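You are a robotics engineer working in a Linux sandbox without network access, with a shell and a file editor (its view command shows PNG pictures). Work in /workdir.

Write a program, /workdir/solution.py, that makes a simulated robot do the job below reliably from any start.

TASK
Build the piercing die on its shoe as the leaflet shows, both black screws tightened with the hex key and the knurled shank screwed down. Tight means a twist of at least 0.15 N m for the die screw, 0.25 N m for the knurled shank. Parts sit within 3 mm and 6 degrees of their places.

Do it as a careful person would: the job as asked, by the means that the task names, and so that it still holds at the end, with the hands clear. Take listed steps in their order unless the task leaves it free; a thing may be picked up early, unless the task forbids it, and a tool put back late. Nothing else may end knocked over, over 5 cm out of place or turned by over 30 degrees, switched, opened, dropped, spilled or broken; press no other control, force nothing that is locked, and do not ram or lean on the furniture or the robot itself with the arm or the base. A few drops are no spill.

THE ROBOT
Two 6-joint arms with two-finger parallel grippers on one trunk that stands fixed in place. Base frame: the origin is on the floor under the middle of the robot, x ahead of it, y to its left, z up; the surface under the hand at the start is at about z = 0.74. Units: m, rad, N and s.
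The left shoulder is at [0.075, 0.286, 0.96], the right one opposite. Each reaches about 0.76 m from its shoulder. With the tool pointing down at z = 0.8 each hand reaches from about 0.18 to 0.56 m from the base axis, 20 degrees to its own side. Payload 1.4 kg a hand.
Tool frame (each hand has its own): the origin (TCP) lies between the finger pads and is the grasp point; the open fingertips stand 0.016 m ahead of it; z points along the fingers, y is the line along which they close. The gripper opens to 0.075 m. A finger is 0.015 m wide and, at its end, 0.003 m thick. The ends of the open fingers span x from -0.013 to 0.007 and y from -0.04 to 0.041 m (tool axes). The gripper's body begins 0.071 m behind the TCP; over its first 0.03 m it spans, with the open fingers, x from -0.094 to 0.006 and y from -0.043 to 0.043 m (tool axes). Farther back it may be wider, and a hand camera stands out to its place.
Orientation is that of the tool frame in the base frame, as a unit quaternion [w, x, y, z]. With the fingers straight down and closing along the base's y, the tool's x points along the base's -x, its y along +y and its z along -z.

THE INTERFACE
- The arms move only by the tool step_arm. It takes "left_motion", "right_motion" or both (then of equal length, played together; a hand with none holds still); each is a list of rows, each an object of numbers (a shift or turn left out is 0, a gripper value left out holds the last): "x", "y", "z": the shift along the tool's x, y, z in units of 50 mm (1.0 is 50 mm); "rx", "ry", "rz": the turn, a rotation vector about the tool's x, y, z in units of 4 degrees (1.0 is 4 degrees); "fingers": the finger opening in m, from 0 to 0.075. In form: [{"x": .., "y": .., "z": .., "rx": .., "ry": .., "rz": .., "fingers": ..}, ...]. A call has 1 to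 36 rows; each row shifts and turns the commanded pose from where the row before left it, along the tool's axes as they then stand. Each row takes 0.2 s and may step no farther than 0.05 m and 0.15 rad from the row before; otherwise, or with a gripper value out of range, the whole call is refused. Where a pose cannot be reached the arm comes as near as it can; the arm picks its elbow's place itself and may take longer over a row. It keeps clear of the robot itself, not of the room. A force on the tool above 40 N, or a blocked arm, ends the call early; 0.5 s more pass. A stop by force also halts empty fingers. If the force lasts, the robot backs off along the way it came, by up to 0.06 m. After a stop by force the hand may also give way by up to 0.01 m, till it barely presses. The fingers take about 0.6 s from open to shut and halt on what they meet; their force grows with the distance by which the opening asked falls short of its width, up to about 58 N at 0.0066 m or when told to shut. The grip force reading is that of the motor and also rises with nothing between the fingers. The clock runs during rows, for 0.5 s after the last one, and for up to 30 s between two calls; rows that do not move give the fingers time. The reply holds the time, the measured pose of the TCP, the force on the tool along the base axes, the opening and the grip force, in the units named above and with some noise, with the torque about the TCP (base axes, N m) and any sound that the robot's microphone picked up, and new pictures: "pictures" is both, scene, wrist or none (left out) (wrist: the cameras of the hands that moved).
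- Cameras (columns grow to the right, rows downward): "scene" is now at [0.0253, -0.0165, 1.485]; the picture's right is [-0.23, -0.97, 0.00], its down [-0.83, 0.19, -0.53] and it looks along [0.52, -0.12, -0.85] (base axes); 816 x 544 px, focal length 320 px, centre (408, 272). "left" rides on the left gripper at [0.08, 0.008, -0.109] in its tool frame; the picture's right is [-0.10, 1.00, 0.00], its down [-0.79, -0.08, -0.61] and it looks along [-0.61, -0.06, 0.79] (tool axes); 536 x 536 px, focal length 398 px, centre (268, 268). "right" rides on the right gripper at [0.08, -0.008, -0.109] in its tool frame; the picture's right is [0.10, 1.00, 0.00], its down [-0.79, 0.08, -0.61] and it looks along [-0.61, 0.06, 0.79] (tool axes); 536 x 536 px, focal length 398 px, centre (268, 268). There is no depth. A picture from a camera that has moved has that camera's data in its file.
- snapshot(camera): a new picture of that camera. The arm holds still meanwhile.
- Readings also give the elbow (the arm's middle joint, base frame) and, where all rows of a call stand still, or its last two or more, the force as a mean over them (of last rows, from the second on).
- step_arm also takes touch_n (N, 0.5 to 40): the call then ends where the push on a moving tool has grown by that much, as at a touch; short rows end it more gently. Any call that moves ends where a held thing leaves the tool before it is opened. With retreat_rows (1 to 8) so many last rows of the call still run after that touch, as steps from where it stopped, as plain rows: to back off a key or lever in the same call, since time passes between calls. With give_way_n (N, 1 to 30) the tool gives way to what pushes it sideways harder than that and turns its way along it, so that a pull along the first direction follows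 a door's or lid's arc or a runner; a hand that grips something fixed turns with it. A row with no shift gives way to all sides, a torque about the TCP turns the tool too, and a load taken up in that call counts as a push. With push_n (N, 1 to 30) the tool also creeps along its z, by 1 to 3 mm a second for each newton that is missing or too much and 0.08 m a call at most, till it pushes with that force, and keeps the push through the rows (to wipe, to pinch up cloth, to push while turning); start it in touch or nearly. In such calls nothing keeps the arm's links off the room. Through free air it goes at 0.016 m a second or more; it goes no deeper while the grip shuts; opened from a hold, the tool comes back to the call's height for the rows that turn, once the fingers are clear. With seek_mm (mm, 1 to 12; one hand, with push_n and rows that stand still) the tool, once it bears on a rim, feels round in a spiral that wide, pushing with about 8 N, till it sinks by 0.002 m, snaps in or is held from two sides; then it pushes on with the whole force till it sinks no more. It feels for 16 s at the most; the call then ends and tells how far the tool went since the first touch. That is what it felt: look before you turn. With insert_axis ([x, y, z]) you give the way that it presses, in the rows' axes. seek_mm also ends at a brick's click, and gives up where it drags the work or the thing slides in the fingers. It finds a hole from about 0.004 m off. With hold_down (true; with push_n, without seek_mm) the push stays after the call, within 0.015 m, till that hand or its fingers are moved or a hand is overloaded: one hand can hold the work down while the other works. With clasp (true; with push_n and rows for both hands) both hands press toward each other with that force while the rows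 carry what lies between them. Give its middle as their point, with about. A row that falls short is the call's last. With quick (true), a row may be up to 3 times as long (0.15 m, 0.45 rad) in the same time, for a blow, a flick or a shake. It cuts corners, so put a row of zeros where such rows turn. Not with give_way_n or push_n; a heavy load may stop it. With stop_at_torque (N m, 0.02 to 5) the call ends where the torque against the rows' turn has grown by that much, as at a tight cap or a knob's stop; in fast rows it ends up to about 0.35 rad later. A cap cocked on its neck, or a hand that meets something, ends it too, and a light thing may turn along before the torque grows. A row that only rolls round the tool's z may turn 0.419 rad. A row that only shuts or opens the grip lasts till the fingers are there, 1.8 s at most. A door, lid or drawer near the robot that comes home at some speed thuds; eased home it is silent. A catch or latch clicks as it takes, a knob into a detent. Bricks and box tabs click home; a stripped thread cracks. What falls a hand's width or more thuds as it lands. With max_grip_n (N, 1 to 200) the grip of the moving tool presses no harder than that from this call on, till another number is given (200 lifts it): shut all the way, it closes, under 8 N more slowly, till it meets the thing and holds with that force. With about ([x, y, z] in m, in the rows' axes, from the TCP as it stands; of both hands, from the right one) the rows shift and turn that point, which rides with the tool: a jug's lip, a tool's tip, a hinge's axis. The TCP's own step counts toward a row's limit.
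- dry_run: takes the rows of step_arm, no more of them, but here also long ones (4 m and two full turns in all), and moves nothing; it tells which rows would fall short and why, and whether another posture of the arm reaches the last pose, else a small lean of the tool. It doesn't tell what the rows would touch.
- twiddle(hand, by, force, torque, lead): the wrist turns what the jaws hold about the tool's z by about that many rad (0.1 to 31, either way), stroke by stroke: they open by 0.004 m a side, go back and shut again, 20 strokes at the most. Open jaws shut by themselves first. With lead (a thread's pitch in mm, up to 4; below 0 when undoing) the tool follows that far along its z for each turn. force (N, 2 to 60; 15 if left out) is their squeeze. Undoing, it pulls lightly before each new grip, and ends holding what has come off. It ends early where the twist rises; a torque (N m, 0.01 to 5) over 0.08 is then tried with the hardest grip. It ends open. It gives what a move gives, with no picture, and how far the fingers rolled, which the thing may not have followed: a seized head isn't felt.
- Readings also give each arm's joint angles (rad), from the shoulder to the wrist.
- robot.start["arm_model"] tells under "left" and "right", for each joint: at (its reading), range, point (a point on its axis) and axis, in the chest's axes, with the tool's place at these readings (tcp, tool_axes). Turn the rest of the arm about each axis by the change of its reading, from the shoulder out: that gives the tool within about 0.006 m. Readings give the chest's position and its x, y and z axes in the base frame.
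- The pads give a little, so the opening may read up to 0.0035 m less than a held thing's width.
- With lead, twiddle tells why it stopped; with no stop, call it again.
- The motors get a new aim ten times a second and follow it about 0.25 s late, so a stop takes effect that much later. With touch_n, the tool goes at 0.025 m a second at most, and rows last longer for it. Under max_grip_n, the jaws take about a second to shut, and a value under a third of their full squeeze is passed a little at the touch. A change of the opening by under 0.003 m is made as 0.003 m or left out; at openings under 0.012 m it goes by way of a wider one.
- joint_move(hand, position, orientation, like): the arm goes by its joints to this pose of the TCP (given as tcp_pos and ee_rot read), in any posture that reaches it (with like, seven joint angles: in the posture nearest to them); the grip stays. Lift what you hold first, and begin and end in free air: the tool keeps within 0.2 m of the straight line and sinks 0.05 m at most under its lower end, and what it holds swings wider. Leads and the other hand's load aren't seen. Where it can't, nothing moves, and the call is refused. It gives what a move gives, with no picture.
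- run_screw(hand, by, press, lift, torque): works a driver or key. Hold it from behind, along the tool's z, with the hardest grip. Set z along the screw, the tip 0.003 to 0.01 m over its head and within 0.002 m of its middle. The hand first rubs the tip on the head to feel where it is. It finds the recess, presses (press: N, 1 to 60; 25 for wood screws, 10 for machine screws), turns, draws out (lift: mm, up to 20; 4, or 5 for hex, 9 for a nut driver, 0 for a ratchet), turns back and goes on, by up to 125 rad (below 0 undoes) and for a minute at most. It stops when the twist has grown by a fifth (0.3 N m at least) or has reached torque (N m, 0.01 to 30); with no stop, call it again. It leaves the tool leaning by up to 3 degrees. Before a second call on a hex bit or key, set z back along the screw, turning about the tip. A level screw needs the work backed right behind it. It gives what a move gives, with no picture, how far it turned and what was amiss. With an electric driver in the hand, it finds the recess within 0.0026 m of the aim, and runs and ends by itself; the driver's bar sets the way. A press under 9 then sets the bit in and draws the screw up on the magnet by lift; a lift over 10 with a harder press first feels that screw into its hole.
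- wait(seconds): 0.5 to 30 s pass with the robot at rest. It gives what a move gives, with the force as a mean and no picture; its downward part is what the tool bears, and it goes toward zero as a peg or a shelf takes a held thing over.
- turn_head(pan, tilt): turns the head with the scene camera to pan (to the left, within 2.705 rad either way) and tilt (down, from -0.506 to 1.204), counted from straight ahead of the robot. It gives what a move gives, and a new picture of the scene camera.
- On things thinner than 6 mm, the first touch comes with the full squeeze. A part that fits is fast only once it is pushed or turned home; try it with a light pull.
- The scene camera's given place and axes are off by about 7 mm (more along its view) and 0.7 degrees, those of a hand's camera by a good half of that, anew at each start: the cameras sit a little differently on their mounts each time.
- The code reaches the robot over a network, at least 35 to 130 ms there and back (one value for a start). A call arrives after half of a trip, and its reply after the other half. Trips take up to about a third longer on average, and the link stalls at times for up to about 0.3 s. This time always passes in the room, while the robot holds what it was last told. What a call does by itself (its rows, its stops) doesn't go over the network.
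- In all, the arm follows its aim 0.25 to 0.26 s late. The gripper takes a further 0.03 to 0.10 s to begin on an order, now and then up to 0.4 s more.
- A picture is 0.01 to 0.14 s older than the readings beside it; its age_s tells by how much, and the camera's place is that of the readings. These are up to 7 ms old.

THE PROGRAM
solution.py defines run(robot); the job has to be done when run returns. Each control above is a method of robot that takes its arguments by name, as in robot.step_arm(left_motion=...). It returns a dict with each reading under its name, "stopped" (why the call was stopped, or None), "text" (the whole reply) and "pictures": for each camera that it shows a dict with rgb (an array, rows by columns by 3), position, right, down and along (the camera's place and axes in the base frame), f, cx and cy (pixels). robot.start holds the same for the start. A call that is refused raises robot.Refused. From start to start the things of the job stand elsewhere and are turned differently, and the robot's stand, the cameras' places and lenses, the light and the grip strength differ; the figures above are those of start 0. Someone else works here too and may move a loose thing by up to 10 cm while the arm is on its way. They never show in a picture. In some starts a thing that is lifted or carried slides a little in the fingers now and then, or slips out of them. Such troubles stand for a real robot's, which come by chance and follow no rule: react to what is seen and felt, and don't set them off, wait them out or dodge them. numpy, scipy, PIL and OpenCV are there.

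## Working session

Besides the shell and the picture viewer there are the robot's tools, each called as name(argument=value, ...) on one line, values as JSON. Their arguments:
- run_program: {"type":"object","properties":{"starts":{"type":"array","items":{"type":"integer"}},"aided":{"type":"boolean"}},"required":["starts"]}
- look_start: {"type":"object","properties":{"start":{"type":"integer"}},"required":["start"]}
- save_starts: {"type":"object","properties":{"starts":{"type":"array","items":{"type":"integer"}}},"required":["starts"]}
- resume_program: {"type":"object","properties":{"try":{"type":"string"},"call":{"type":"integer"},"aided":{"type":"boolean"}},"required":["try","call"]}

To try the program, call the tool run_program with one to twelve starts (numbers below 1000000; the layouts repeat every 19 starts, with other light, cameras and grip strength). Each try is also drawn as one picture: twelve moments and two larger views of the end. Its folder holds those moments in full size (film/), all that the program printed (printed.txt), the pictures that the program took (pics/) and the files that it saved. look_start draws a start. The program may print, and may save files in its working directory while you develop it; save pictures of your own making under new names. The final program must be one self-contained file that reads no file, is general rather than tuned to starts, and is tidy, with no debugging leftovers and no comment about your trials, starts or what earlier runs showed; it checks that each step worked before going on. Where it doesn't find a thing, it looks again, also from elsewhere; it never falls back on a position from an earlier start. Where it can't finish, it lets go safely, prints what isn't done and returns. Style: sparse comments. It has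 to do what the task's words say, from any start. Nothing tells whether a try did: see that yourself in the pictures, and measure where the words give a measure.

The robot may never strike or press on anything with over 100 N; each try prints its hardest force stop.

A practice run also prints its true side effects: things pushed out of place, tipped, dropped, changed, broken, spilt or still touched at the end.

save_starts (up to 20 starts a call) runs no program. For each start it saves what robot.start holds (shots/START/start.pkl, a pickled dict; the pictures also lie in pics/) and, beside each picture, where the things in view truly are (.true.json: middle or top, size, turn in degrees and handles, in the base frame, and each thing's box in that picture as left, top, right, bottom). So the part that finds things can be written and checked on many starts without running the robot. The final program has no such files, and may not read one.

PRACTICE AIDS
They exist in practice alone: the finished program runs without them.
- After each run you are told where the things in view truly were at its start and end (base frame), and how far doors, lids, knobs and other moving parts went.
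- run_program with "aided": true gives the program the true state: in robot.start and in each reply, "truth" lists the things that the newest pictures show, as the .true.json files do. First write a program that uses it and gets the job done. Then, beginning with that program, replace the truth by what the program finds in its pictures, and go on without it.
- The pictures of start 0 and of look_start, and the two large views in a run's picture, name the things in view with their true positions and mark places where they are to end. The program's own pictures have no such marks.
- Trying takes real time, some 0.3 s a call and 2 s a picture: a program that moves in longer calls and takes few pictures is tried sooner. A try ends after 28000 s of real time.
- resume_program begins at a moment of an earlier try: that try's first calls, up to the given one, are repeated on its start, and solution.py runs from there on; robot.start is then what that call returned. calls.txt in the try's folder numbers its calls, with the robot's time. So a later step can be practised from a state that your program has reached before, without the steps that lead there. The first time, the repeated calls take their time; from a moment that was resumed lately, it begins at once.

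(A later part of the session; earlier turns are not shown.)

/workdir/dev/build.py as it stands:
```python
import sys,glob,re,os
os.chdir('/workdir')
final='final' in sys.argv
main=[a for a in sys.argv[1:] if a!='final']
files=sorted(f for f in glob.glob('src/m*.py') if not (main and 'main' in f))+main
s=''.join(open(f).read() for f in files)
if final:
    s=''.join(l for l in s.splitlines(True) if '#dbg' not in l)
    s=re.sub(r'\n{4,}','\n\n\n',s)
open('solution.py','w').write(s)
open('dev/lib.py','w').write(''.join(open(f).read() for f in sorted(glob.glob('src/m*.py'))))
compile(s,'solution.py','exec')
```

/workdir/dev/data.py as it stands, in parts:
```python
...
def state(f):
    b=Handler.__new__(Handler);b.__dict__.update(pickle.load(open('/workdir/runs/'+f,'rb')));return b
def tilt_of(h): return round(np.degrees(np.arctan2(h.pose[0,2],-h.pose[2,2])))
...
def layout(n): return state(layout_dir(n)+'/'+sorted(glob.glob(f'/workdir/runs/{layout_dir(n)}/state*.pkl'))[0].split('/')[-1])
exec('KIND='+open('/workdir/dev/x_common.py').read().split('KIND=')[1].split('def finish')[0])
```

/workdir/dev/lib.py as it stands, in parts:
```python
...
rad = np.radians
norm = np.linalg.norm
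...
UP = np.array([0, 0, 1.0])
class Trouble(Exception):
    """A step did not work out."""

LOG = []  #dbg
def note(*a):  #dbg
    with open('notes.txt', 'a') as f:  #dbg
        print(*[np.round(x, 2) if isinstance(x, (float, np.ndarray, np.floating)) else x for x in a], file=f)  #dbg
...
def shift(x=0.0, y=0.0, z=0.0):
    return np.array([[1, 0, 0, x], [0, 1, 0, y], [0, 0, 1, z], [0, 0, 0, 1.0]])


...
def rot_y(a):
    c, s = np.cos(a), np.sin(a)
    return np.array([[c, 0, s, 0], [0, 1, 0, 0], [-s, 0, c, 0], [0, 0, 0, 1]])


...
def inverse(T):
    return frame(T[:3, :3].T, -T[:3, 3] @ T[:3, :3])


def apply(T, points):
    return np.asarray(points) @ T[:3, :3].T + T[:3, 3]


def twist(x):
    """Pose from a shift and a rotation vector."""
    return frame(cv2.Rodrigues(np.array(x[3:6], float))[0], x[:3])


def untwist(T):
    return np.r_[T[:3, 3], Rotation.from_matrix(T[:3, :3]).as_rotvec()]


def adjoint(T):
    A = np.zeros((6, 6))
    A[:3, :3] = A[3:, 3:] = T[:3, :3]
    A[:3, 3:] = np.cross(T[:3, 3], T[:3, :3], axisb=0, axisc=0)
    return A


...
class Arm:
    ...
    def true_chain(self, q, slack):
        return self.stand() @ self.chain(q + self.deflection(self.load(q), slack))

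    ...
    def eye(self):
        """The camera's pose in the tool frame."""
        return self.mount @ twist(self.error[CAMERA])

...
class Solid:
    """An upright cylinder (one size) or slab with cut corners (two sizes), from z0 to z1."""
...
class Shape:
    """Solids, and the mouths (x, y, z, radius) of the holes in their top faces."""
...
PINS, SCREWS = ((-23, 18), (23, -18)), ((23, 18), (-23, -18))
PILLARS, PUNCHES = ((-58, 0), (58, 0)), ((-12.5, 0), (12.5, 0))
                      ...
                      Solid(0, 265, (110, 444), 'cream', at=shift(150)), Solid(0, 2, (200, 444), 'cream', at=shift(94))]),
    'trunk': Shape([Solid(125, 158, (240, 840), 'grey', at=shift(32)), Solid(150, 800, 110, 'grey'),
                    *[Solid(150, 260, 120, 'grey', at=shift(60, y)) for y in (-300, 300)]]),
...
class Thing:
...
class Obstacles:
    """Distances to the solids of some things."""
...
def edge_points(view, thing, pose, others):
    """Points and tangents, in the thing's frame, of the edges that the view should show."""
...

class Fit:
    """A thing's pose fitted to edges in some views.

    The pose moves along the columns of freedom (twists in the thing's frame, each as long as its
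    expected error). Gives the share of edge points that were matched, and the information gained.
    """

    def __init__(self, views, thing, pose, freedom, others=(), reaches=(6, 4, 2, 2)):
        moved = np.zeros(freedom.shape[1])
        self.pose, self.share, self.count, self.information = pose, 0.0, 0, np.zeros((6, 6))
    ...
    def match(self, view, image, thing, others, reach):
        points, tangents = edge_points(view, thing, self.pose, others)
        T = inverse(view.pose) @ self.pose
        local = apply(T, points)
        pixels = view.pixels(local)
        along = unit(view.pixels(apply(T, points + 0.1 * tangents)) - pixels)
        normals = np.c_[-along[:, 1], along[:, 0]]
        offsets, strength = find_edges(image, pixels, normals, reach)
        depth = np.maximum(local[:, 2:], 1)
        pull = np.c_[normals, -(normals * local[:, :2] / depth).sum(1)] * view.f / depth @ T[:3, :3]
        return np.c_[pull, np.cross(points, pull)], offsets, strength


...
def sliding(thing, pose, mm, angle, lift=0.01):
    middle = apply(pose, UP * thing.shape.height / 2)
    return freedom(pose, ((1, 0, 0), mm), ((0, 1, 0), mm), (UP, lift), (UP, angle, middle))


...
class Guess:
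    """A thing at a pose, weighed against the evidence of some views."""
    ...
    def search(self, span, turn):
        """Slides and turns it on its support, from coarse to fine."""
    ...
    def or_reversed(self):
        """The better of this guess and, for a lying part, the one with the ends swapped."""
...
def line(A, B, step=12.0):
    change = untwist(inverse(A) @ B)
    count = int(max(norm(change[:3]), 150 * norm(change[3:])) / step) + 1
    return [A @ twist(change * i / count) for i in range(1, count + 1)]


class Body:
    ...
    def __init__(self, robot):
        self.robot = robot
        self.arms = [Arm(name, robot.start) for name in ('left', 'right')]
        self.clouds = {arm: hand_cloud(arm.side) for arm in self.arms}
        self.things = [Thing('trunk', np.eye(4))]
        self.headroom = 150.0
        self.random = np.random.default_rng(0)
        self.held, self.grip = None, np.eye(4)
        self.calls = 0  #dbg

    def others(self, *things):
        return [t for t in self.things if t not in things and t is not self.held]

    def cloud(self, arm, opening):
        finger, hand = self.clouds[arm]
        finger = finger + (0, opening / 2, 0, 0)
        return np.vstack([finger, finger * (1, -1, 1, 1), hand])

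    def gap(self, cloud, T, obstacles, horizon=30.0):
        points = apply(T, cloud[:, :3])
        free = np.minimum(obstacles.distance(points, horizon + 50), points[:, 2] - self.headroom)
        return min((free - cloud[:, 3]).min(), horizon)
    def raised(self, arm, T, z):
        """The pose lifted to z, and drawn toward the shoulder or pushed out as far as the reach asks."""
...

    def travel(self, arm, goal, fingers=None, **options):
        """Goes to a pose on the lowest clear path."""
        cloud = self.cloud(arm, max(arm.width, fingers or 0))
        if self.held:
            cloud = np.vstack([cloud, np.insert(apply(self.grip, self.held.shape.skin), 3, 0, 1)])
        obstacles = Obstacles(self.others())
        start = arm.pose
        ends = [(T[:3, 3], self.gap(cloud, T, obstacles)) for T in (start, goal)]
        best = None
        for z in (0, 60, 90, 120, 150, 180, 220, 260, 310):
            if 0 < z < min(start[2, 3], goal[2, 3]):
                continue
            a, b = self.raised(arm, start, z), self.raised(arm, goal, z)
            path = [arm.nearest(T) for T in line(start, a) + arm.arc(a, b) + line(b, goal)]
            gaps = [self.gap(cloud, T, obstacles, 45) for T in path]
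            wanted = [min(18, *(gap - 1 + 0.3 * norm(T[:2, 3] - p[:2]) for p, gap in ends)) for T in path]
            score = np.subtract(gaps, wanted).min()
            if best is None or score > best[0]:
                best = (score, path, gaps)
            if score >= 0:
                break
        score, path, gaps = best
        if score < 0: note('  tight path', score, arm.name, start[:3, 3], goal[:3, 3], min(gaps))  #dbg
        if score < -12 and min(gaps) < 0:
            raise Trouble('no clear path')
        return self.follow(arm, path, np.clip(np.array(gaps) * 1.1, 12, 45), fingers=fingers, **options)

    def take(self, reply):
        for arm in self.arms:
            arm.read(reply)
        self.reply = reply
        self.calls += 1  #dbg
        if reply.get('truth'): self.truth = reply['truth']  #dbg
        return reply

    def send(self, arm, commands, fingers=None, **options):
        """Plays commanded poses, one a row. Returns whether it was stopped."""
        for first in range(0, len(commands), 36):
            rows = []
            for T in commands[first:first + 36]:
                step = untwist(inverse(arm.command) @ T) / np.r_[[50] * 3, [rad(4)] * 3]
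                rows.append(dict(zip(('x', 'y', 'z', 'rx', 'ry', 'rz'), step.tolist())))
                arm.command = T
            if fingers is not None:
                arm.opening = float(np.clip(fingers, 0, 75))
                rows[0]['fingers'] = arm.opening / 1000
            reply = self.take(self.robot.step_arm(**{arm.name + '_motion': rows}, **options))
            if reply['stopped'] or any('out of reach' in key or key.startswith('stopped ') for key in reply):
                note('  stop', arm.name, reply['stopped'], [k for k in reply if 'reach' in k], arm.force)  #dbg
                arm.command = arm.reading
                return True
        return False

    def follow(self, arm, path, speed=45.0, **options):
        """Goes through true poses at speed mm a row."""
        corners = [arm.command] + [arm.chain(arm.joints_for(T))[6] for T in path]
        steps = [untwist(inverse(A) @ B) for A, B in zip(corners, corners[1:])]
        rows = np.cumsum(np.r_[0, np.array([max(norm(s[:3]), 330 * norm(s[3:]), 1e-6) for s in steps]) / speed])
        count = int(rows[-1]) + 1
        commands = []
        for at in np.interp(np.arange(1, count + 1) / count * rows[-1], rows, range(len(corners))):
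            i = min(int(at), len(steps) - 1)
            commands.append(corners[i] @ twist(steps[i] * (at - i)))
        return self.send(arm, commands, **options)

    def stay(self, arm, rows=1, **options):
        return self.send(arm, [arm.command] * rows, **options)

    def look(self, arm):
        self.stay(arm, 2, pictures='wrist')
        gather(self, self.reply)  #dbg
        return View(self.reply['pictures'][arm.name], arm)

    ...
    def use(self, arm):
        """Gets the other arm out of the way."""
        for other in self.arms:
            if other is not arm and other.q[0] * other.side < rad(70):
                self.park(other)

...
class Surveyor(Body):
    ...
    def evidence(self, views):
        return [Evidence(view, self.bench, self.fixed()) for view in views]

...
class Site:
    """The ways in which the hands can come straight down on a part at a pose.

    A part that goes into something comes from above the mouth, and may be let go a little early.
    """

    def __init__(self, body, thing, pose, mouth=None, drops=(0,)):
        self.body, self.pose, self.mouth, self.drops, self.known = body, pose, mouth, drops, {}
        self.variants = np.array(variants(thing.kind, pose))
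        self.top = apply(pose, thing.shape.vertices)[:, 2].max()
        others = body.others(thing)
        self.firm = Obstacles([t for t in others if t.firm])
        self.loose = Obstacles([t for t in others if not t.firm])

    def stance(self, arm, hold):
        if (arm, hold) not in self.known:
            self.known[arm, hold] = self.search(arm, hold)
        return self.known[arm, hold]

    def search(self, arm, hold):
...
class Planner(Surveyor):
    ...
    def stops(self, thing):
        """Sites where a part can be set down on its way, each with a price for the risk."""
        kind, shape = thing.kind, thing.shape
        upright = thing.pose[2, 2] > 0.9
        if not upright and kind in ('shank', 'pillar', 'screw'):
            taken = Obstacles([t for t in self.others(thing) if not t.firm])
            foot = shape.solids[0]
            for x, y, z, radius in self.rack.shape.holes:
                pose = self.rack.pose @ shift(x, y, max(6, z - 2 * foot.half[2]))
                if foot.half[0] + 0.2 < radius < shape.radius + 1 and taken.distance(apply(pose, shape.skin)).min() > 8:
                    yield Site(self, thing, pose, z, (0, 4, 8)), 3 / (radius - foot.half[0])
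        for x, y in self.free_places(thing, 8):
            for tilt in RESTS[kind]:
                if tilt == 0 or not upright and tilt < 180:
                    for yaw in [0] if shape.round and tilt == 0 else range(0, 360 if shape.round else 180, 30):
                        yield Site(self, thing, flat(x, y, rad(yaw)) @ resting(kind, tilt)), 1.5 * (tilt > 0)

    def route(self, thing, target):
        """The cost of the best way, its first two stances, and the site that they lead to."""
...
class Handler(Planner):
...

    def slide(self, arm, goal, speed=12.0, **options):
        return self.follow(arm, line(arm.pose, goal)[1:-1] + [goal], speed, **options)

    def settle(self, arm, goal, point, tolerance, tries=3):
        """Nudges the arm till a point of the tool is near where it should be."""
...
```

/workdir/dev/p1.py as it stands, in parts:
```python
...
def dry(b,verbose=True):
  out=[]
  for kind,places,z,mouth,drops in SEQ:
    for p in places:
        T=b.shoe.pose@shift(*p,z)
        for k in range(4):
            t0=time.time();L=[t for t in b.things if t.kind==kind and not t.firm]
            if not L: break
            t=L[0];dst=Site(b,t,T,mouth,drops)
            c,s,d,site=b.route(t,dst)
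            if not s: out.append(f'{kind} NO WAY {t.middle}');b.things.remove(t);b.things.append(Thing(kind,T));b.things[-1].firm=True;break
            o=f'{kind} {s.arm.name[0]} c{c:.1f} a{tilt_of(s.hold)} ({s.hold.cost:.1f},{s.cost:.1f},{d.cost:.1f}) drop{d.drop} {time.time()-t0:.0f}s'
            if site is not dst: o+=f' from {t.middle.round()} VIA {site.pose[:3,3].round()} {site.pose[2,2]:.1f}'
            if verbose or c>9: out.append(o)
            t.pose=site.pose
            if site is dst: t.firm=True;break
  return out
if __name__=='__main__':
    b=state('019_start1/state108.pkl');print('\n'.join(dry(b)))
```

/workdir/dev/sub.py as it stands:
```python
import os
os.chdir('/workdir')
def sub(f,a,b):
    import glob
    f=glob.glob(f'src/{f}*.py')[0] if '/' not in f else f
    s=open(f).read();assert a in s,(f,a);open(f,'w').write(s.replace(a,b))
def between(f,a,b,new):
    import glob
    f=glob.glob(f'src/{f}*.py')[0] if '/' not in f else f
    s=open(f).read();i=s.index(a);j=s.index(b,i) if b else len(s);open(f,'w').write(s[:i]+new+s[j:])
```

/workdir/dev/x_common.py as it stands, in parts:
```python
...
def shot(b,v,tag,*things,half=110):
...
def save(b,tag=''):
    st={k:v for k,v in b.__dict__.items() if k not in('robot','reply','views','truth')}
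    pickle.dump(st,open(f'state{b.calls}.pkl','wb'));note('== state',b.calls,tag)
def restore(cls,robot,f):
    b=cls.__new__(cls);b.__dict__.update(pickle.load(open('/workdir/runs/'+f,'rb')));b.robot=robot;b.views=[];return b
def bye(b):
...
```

```bash
cd /workdir
PYTHONPATH=dev python - <<'E'
from sub import *
# --- things: hand + forearm as obstacles, groups
sub('m3','''    'trunk': Shape(''','''    'hand': Shape([Solid(-20, 16, (45, 45), 'black', at=shift(-16)), Solid(-85, -20, (104, 96), 'black', at=shift(-44)),
                   Solid(-130, -98, (110, 50), 'black', at=shift(50)), Solid(-215, -85, 80, 'black', at=shift(-44))]),
    'forearm': Shape([Solid(0, 330, 100, 'grey', at=shift(z=55) @ rot_y(np.pi / 2))]),
    'trunk': Shape(''')
# --- edges
between('m4_','class Fit:','    """A thing','''class Group:
    """Things that keep their places to each other, in the frame of a point near them."""

    def __init__(self, members, point):
        self.members, self.pose = members, shift(*point)

    def edges(self, view, pose, others):
        lines = []
        for thing in self.members:
            local = inverse(self.pose) @ thing.pose
            points, tangents = edge_points(view, thing, pose @ local, [t for t in others if t is not thing])
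            lines.append((apply(local, points), tangents @ local[:3, :3].T))
        return (np.vstack(column) for column in zip(*lines))


class Fit:
''')
sub('m4_','''        points, tangents = edge_points(view, thing, self.pose, others)
        T = inv''','''        if isinstance(thing, Group):
            points, tangents = thing.edges(view, self.pose, others)
        else:
            points, tangents = edge_points(view, thing, self.pose, others)
        T = inv''')
# --- body
sub('m5','''        self.held, self.grip = None, np.eye(4)
''','''        self.holder, self.held, self.grip, self.clamp = None, None, np.eye(4), 0.0
''')
sub('m5','''        return [t for t in self.things if t not in things and t is not self.held]
''','''        return [t for t in self.things if t not in things and t is not self.held]

    def surroundings(self, arm):
        """What an arm has to keep clear of: the things, and the other arm while that holds something."""
        if self.holder in (None, arm):
            return Obstacles(self.others())
        frames = self.holder.true_chain(self.holder.q, 0)
        return Obstacles(self.others() + [Thing('hand', frames[6]), Thing('forearm', frames[2]),
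                                          Thing(self.held.kind, frames[6] @ self.grip)])
''')
between('m5','    def travel(','        start = arm.pose','''    def travel(self, arm, goal, fingers=None):
        for _ in range(3):
            if not self.follow(arm, *self.path(arm, goal, max(arm.width, fingers or 0)), fingers=fingers):
                return
            self.slide(arm, self.raised(arm, arm.pose, arm.pose[2, 3] + 15))
        raise Trouble(f'the {arm.name} arm is blocked')

    def path(self, arm, goal, opening):
        """The lowest clear path to a pose, and the speeds along it."""
        cloud = self.cloud(arm, opening)
        if arm is self.holder:
            cloud = np.vstack([cloud, np.insert(apply(self.grip, self.held.shape.skin), 3, 0, 1)])
        obstacles = self.surroundings(arm)
''')
sub('m5','''        return self.follow(arm, path, np.clip(np.array(gaps) * 1.1, 12, 45), fingers=fingers, **options)
''','''        return path, np.clip(np.array(gaps) * 1.1, 12, 45)
''')
between('m5','''            if reply['stopped'] or any''','    def follow','''            stopped = bool(reply['stopped']) or any('out of reach' in key for key in reply)
            if stopped:
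                note('  STOP', arm.name, reply['stopped'], [k for k in reply if 'reach' in k], arm.force, arm.width)  #dbg
                arm.command = arm.reading
                self.take(self.robot.wait(seconds=0.5))
            if arm is self.holder and arm.width < self.clamp - 3:
                self.held.pose = arm.pose @ self.grip
                lost, self.holder, self.held = self.held, None, None
                raise Lost(lost, 'slipped out of the fingers')
            if stopped:
                return True
        return False

''')
sub('m5','''    def stay(self''','''    def slide(self, arm, goal, speed=12.0, **options):
        return self.follow(arm, line(arm.pose, goal)[1:-1] + [goal], speed, **options)

    def stay(self''')
sub('m5','''            if other is not arm and other.q[0]''','''            if other not in (arm, self.holder) and other.q[0]''')
sub('m0','''LOG = []  #dbg''','''class Lost(Trouble):
    """A thing is no longer where it was thought to be."""

    def __init__(self, thing, how):
        super().__init__(f'the {thing.kind} {how}')
        self.thing = thing


LOG = []  #dbg''')
E
cat > src/m8_hands.py <<'E'


# ---------------------------------------------------------------- handling parts

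# Where a part is tried when it lands on the rim of its hole.
PECKS = [(0, 0)] + [(r * np.cos(a), r * np.sin(a)) for r, count in ((3, 6), (6, 10))
                    for a in np.arange(count) * 2 * np.pi / count + r]


class Handler(Planner):
    """Picks parts up and sets them down."""

    def descend(self, arm, goal, point, heights):
        """Steps down through heights above a pose, steering a point of the tool back over its place.

        Returns the pose that has to be asked for to get there.
        """
        trim = np.zeros(3)
        for z in heights:
            self.slide(arm, shift(*trim + z * UP) @ goal, 10)
            miss = apply(goal, point) + z * UP - apply(arm.pose, point)
            trim += 0.7 * np.clip(miss, -4, 4) * (1, 1, 0)
        note('   miss', miss)  #dbg
        return shift(*trim) @ goal

    def press_down(self, arm, goal, point, step=6.0):
        """Lowers the tool to a pose, or till it bears on something. Returns how far a point of it is short."""
        level = apply(goal, point)[2]
        while True:
            height = max(apply(arm.pose, point)[2] - level - step, -1)
            stopped = self.follow(arm, [shift(z=height) @ goal], 3)
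            short = apply(arm.pose, point)[2] - level
            if stopped or height == -1 or short > height + 0.7 * step:
                note('   down', short, height, apply(arm.pose, point)[:2] - apply(goal, point)[:2], 'F', arm.force)  #dbg
                return short

    def spot(self, thing, view):
        """Finds a part anew near where it was."""
        others = self.others(thing)
        guess = Guess(thing.kind, thing.pose, self.evidence([view]), others).search(8, rad(16)).or_reversed()
        pose = guess.thing.pose
        fit = Fit([view], thing, pose, sliding(thing, pose, 1.5, 0.05, 0.5), others, (4, 3, 2, 2))
        note('  spot', thing.kind, 'q', guess.quality, guess.cover, 'share', fit.share, fit.count, guess.thing.middle - thing.middle, fit.moved if fit.share else '')  #dbg
        shot(self, view, 'spot', Thing(thing.kind, fit.pose if fit.share > 0.4 else pose))  #dbg
        if guess.quality < 0.25 and fit.share < 0.6:
            raise Lost(thing, 'is not where it was')
        thing.pose = fit.pose if fit.share > 0.4 else pose

    def pick(self, thing, stance):
        arm, hold = stance.arm, stance.hold
        variant = inverse(thing.pose) @ stance.part
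        self.use(arm)
        self.travel(arm, shift(z=stance.rise) @ stance.tool, min(stance.opening + 20, 75))
        self.spot(thing, self.look(arm))
        thing.pose = thing.pose @ variant
        goal = thing.pose @ hold.pose
        if norm(goal[:3, :3] - stance.tool[:3, :3]) > 0.7:
            raise Trouble(f'the {thing.kind} lies otherwise than it seemed')
        self.slide(arm, shift(z=stance.rise) @ goal, fingers=stance.opening)
        self.descend(arm, goal, (0, 0, 10), (min(stance.rise, 20), 10, 4, 0))
        self.stay(arm, 1, fingers=0)
        note('  grip', arm.width, hold.width, untwist(inverse(goal) @ arm.pose) * [1, 1, 1, 57, 57, 57])  #dbg
        if not -3.6 < arm.width - hold.width < 1:
            self.let_go(arm, stance)
            raise Lost(thing, 'did not come between the fingers')
        slip = untwist(inverse(arm.pose) @ goal) * (1, 0, 1, 0, 1, 0)
        self.holder, self.held, self.grip, self.clamp = arm, thing, twist(slip) @ inverse(hold.pose), arm.width
        self.slide(arm, shift(z=max(stance.rise, 35)) @ goal, 8)

    def check_grip(self, view):
        """Sets right how the part sits in the fingers."""
        thing = self.held
        pinch = adjoint(inverse(self.grip) @ shift(z=8))
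        fit = Fit([view], thing, view.tool @ self.grip, pinch @ np.diag([1.2, 0.5, 1.2, 0.01, 0.025, 0.01]), (), (5, 3, 2, 2))
        note('  in hand', fit.share, fit.count, fit.moved * [1.2, .5, 1.2, .57, 1.43, .57] if fit.share else '', view.width)  #dbg
        if fit.share > 0.4:
            self.grip = inverse(view.tool) @ fit.pose
        thing.pose = view.tool @ self.grip

    def let_go(self, arm, stance):
        if self.held:
            self.send(arm, [shift(z=1) @ arm.reading])
            self.held.pose = arm.pose @ self.grip
        self.holder = self.held = None
        self.stay(arm, 1, fingers=stance.opening)
        self.slide(arm, shift(z=stance.rise) @ arm.pose)

    def correction(self, view, hosts, point):
        """How a view has the world shifted near a point, judged by things that stay put."""
        group = Group(hosts, point)
        fit = Fit([view], group, group.pose, np.diag([2.5, 2.5, 1.2, 0.005, 0.005, 0.005]), self.things, (7, 4, 2, 2))
        note('  host', [h.kind for h in hosts], fit.share, fit.count, untwist(inverse(group.pose) @ fit.pose) * [1, 1, 1, 57, 57, 57])  #dbg
        return fit.pose @ inverse(group.pose) if fit.share > 0.45 and fit.count > 25 else np.eye(4)

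    def bring(self, stance, site):
        """Carries the held part over a site. Returns where the part has to go as this arm has it."""
        arm = stance.arm
        self.travel(arm, shift(z=stance.rise) @ stance.part @ inverse(self.grip))
        view = self.look(arm)
        self.check_grip(view)
        change = self.correction(view, site.hosts, np.r_[site.pose[:2, 3], site.mouth]) if site.hosts else np.eye(4)
        shot(self, view, 'host', self.held, *[Thing(h.kind, change @ h.pose) for h in site.hosts])  #dbg
        return change @ stance.part

    def set_down(self, stance, site):
        arm, part = stance.arm, self.bring(stance, site)
        foot, depth = self.grip[:3, 3], site.mouth - site.pose[2, 3] if site.hosts else 0
        for x, y in PECKS:
            heights = depth + np.array((9, 5, 2.5) if (x, y) == (0, 0) else (5, 2.5))
            goal = self.descend(arm, shift(x, y) @ part @ inverse(self.grip), foot, heights)
            short = stance.drop + self.press_down(arm, shift(z=stance.drop) @ goal, foot)
            if not site.hosts or short < max(depth - 6, stance.drop + 2.5):
                return self.let_go(arm, stance)
            note('  PECK', x, y, short)  #dbg
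            self.slide(arm, shift(z=depth + 8) @ goal)
        raise Trouble(f'the {self.held.kind} does not go in')
E
PYTHONPATH=dev python - <<'E'
from sub import *
sub('m7','''    A part that goes into something comes from above the mouth, and may be let go a little early.
    """

    def __init__(self, body, thing, pose, mouth=None, drops=(0,)):
        self.body, self.pose, self.mouth, self.drops, self.known = body, pose, mouth, drops, {}
''','''    A part that goes into or onto hosts comes from above their mouth, and may be let go a little early.
    """

    def __init__(self, body, thing, pose, hosts=(), mouth=None, drops=(0,)):
        self.body, self.pose, self.hosts, self.mouth, self.drops, self.known = body, pose, hosts, mouth, drops, {}
''')
sub('m7','Site(self, thing, pose, z, (0, 4, 8))','Site(self, thing, pose, [self.rack], z, (0, 4, 8))')
sub('dev/p1.py','Site(b,t,T,mouth,drops)','Site(b,t,T,[b.shoe],mouth,drops)')
sub('dev/x_common.py',"b.robot=robot;b.views=[];return b","b.robot=robot;b.views=[];b.__dict__.setdefault('holder',None);return b")
sub('dev/data.py',"'rb')));return b","'rb')));b.__dict__.setdefault('holder',None);return b")
E
cat > dev/x_c.py <<'E'


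SEQ=[('pin',PINS,5,25,(0,3,6),'shoe'),('block',[(0,0)],25,40,(0,3),'shoe pin'),('button',PUNCHES,25,41,(0,3,6),'block'),('screw',SCREWS,25,41,(0,3,6),'block'),('pillar',PILLARS,6,25,(0,),'shoe block'),('spring',PILLARS,25,116,(0,8,16),'pillar'),('plate',[(0,0)],75,116,(0,),'pillar'),('bush',PILLARS,75,116,(0,3,6),'pillar'),('punch',PUNCHES,53,93,(0,4,8),'plate')]
def put(b,kind,p,z,mouth,drops,hosts):
    T=b.shoe.pose@shift(*p,z);hosts=[t for t in b.things if t.firm and t.kind in hosts.split()]
    if kind in('spring','bush'): hosts=[min(hosts,key=lambda h:norm(h.pose[:2,3]-T[:2,3]))]
    t=[t for t in b.things if t.kind==kind and not t.firm][0]
    for k in range(4):
        dst=Site(b,t,T,hosts,mouth,drops)
        c,s,d,site=b.route(t,dst)
        note(t.kind,'plan',s.arm.name,c,'tilt',round(np.degrees(np.arctan2(s.hold.pose[0,2],-s.hold.pose[2,2]))),s.hold.pose[:3,3],'drop',d.drop,'direct' if site is dst else site.pose[:3,3])
        try: b.pick(t,s)
        except Lost: raise
        except Trouble as e: note('TROUBLE',e);continue
        b.set_down(d,site)
        t.pose=site.pose
        if site is dst: break
    t.firm=True
    shot(b,b.look(s.arm),'after',t,*hosts);save(b,t.kind)

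def run(robot):
    b=restore(Handler,robot,'019_start1/state108.pkl')
    for kind,places,*rest in SEQ:
        for p in places: put(b,kind,p,*rest)
    robot.turn_head(pan=0,tilt=1)
E
python dev/build.py dev/x_common.py dev/x_c.py
```

```text
(no output)
```

resume_program(try="019_start1", call=108)

```text
start 1: the program crashed; ended at 465 s after 161 calls; force stops 0; side effects: none; picture: runs/034_start1/film.png
truly, at the start (base frame, m): guide pillar middle [0.493, 0.22, 0.801], turned -90.0 degrees; dowel pin middle [0.571, 0.049, 0.757], turned -74.0 degrees; die button middle [0.655, 0.178, 0.752], turned 39.0 degrees; die spring middle [0.592, -0.161, 0.765], turned 62.0 degrees; punch middle [0.355, -0.022, 0.764], turned 161.0 degrees; guide pillar middle [0.493, 0.17, 0.801], turned -90.0 degrees; dowel pin middle [0.605, 0.137, 0.757], turned 37.0 degrees; die button middle [0.375, 0.023, 0.752], turned -173.0 degrees; die spring middle [0.535, -0.288, 0.765], turned 70.0 degrees; guide bush middle [0.48, -0.378, 0.753], turned -77.0 degrees; punch middle [0.273, -0.118, 0.764], turned -120.0 degrees; die block middle [0.356, -0.33, 0.748], turned 153.0 degrees; punch plate middle [0.361, -0.175, 0.749], turned 80.0 degrees; die screw middle [0.599, -0.094, 0.745], turned 7.0 degrees; die screw middle [0.57, 0.097, 0.745], turned -115.0 degrees; knurled shank middle [0.651, 0.09, 0.759], turned 116.0 degrees
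truly, at the end (base frame, m): guide pillar middle [0.493, 0.22, 0.801], turned -90.0 degrees; dowel pin middle [0.476, -0.087, 0.763], turned -90.0 degrees; die button middle [0.458, -0.122, 0.778], turned 23.0 degrees; die spring middle [0.592, -0.161, 0.765], turned 62.0 degrees; guide bush middle [0.35, -0.593, 0.753], turned 149.0 degrees; punch middle [0.355, -0.022, 0.764], turned 161.0 degrees; guide pillar middle [0.493, 0.17, 0.801], turned -90.0 degrees; dowel pin middle [0.44, -0.133, 0.762], turned -23.0 degrees; die button middle [0.458, -0.098, 0.778], turned -39.0 degrees; die spring middle [0.535, -0.288, 0.765], turned 70.0 degrees; guide bush middle [0.48, -0.378, 0.753], turned -77.0 degrees; punch middle [0.273, -0.118, 0.764], turned -120.0 degrees; die block middle [0.458, -0.11, 0.773], turned -90.0 degrees; punch plate middle [0.361, -0.175, 0.749], turned 80.0 degrees; die screw middle [0.44, -0.087, 0.779], turned 150.0 degrees; die screw middle [0.57, 0.097, 0.745], turned -115.0 degrees
Traceback (most recent call last):
  File "solution.py", line 1758, in run
    for p in places: put(b,kind,p,*rest)
                     ~~~^^^^^^^^^^^^^^^^
  File "solution.py", line 1745, in put
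    note(t.kind,'plan',s.arm.name,c,'tilt',round(np.degrees(np.arctan2(s.hold.pose[0,2],-s.hold.pose[2,2]))),s.hold.pose[:3,3],'drop',d.drop,'direct' if site is dst else site.pose[:3,3])
                       ^^^^^
AttributeError: 'NoneType' object has no attribute 'arm'
```

```bash
cd /workdir && cat runs/034_start1/notes.txt | cut -c1-150
```

```text
pin plan left 3.72 tilt 32 [-4.56  0.   38.12] drop 3 direct
  spot pin q 0.96 1.0 share 0.61 71 [-3.  0.  0.] [ 1.17  0.15 -0.32  0.1 ]
   miss [-0.59  0.16 -1.84]
  grip 8.4 10.0 [-0.19  0.59  0.38  0.2  -0.08  0.22]
  in hand 0.79 39 [-0.82 -0.27  0.68  0.02 -0.53 -0.02] 8.4
  host ['shoe'] 0.78 165 [ 0.47  1.29 -0.99  0.17  0.26  0.  ]
   miss [ 0.24 -0.65 -1.42]
   down 1.11 -1 [0.46 1.16] F [ 0.1 -0.5  0.8]
== state 131 pin
pin plan left 3.49 tilt 24 [-3.1   0.   38.66] drop 3 direct
  spot pin q 1.94 1.0 share 0.69 68 [-2.5  1.   0. ] [ 0.89 -0.35 -0.47  0.15]
   miss [-0.06  0.3  -1.34]
  grip 8.4 10.0 [-0.96 -0.14 -1.33 -0.02 -0.28  0.32]
  in hand 0.62 39 [-0.67 -0.32  0.45  0.01 -0.66 -0.01] 8.4
  host ['shoe'] 0.74 190 [ 0.52  1.27 -0.8   0.23  0.29  0.18]
   miss [-0.81  0.56 -0.83]
   down -0.09 -1 [0.09 0.21] F [ 2.3 -1.5  1.5]
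== state 154 pin
block plan right 2.83 tilt 0 [ 1.5  0.  19. ] drop 0 direct
  spot block q 2.09 1.0 share 0.86 244 [2. 0. 0.] [-0.57  0.09  1.21 -0.31]
   miss [ 0.3  -0.26 -1.35]
  grip 55.8 56.0 [-0.1   0.31 -1.17 -0.1   0.23 -0.1 ]
  in hand 0.88 203 [-0.57  0.39  0.17 -0.02 -0.12  0.13] 55.8
  host ['shoe', 'pin', 'pin'] 0.84 99 [ 1.2  -0.83  1.12  0.06 -0.02 -0.08]
   miss [-0.12  0.63  0.02]
   down 0.34 -1 [-0.82  2.48] F [-0.4  0.9  0.4]
== state 177 block
button plan left 4.89 tilt 32 [-4.56  0.   30.12] drop 6 direct
  spot button q 2.1 1.0 share 0.48 126 [-2.5  0.5  0. ] [-0.41  0.54 -0.71  0.31]
   miss [-0.54  0.47 -2.52]
  grip 16.4 19.0 [-1.74 -0.36 -1.26  0.09 -0.18  0.34]
  in hand 0.52 82 [-0.85 -0.1   0.84 -0.04 -1.21  0.01] 16.4
  host ['block'] 0.64 229 [-0.08  1.92 -0.2   0.04 -0.3   0.19]
   miss [ 1.21 -0.39 -2.62]
   down 1.17 -1 [-2.76  2.48] F [ 0.1 -0.1  1.8]
== state 200 button
button plan right 3.62 tilt 0 [ 1.5  0.  31. ] drop 6 direct
  spot button q 2.13 1.0 share 0.57 119 [1. 0. 0.] [-0.11 -0.13  0.32 -0.15]
   miss [-0.14 -0.25 -2.64]
  grip 17.6 19.0 [ 0.39  0.19 -2.06  0.12  0.29 -0.12]
  in hand 0.58 85 [0.76 0.5  0.29 0.03 0.81 0.02] 17.6
  host ['block'] 0.9 185 [ 1.18  0.14  0.28  0.17 -0.15 -0.04]
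   miss [-0.81 -0.4  -2.94]
   down 1.79 -1 [0.26 0.02] F [-0.3  0.1  1.4]
== state 224 button
screw plan right 14.73 tilt -56 [ 9.96  0.   31.41] drop 0 [292.16 112.4    3.86]
  spot screw q 1.91 1.0 share 0.56 70 [ 2.5 -1.5  0. ] [-0.29  0.11 -0.01 -0.41]
   miss [-0.25 -0.26 -3.08]
  grip 12.0 13.0 [-0.83 -0.19 -2.27 -0.03  0.07 -0.01]
  in hand 0.74 34 [-0.22  0.2  -0.78 -0.1   1.46 -0.08] 12.0
   miss [ 0.33  0.76 -2.4 ]
   down 1.59 -1 [ 0.21 -1.62] F [ 0.  -0.7  2. ]
screw plan left 4.94 tilt 48 [-7.17  0.   34.98] drop 0 direct
  spot screw q 1.55 1.0 share 0.73 55 [ 0.  -1.5  0. ] [-0.29  0.03 -0.21  0.3 ]
   miss [-0.34 -0.39 -3.62]
  grip 11.6 13.0 [ 2.71  0.66 -2.54 -0.03  0.67  0.19]
  in hand 0.53 43 [ 0.86 -0.5   1.27  0.22 -0.55 -0.16] 11.6
  host ['block'] 0.69 181 [-0.31  2.1   0.21 -0.18 -0.08  0.05]
   miss [ 0.67 -0.6   0.61]
   down 2.22 -1 [0.6  0.21] F [0.2 0.4 1.7]
== state 266 screw
screw plan right 6.36 tilt -40 [10.65  0.   32.53] drop 3 direct
  spot screw q 1.88 1.0 share 0.87 71 [1.47 1.03 0.  ] [-0.19 -0.3  -0.14  0.71]
TROUBLE the screw lies otherwise than it seemed
```

```bash
cd /workdir && wc -l src/*.py dev/*.py
```

```text
   116 src/m0_geom.py
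   143 src/m1_arm.py
    71 src/m2_view.py
   195 src/m3_things.py
   131 src/m4_edges.py
    97 src/m4b_calib.py
    75 src/m4c_scene.py
   228 src/m4d_parts.py
   183 src/m5_body.py
   154 src/m6_survey.py
   175 src/m7_plan.py
   116 src/m8_hands.py
    12 dev/build.py
     9 dev/c1.py
    12 dev/c2.py
    12 dev/c3.py
    43 dev/data.py
     9 dev/f1.py
    22 dev/g1.py
    40 dev/g2.py
    16 dev/g3.py
    36 dev/g4.py
    36 dev/g5.py
    53 dev/g6.py
    23 dev/g7.py
    14 dev/k0.py
    16 dev/k1.py
    24 dev/k2.py
    17 dev/k3.py
    55 dev/kin.py
  1684 dev/lib.py
    10 dev/mont.py
    21 dev/p1.py
     5 dev/sh.py
    28 dev/simple.py
    10 dev/sub.py
    21 dev/t1.py
    33 dev/t2.py
    29 dev/t3.py
    58 dev/vis0.py
     6 dev/x_a.py
     6 dev/x_b.py
    25 dev/x_c.py
     8 dev/x_cal.py
    50 dev/x_common.py
    20 dev/x_d.py
    14 dev/x_d0.py
    23 dev/x_settle.py
    15 dev/x_survey.py
  4199 total
```

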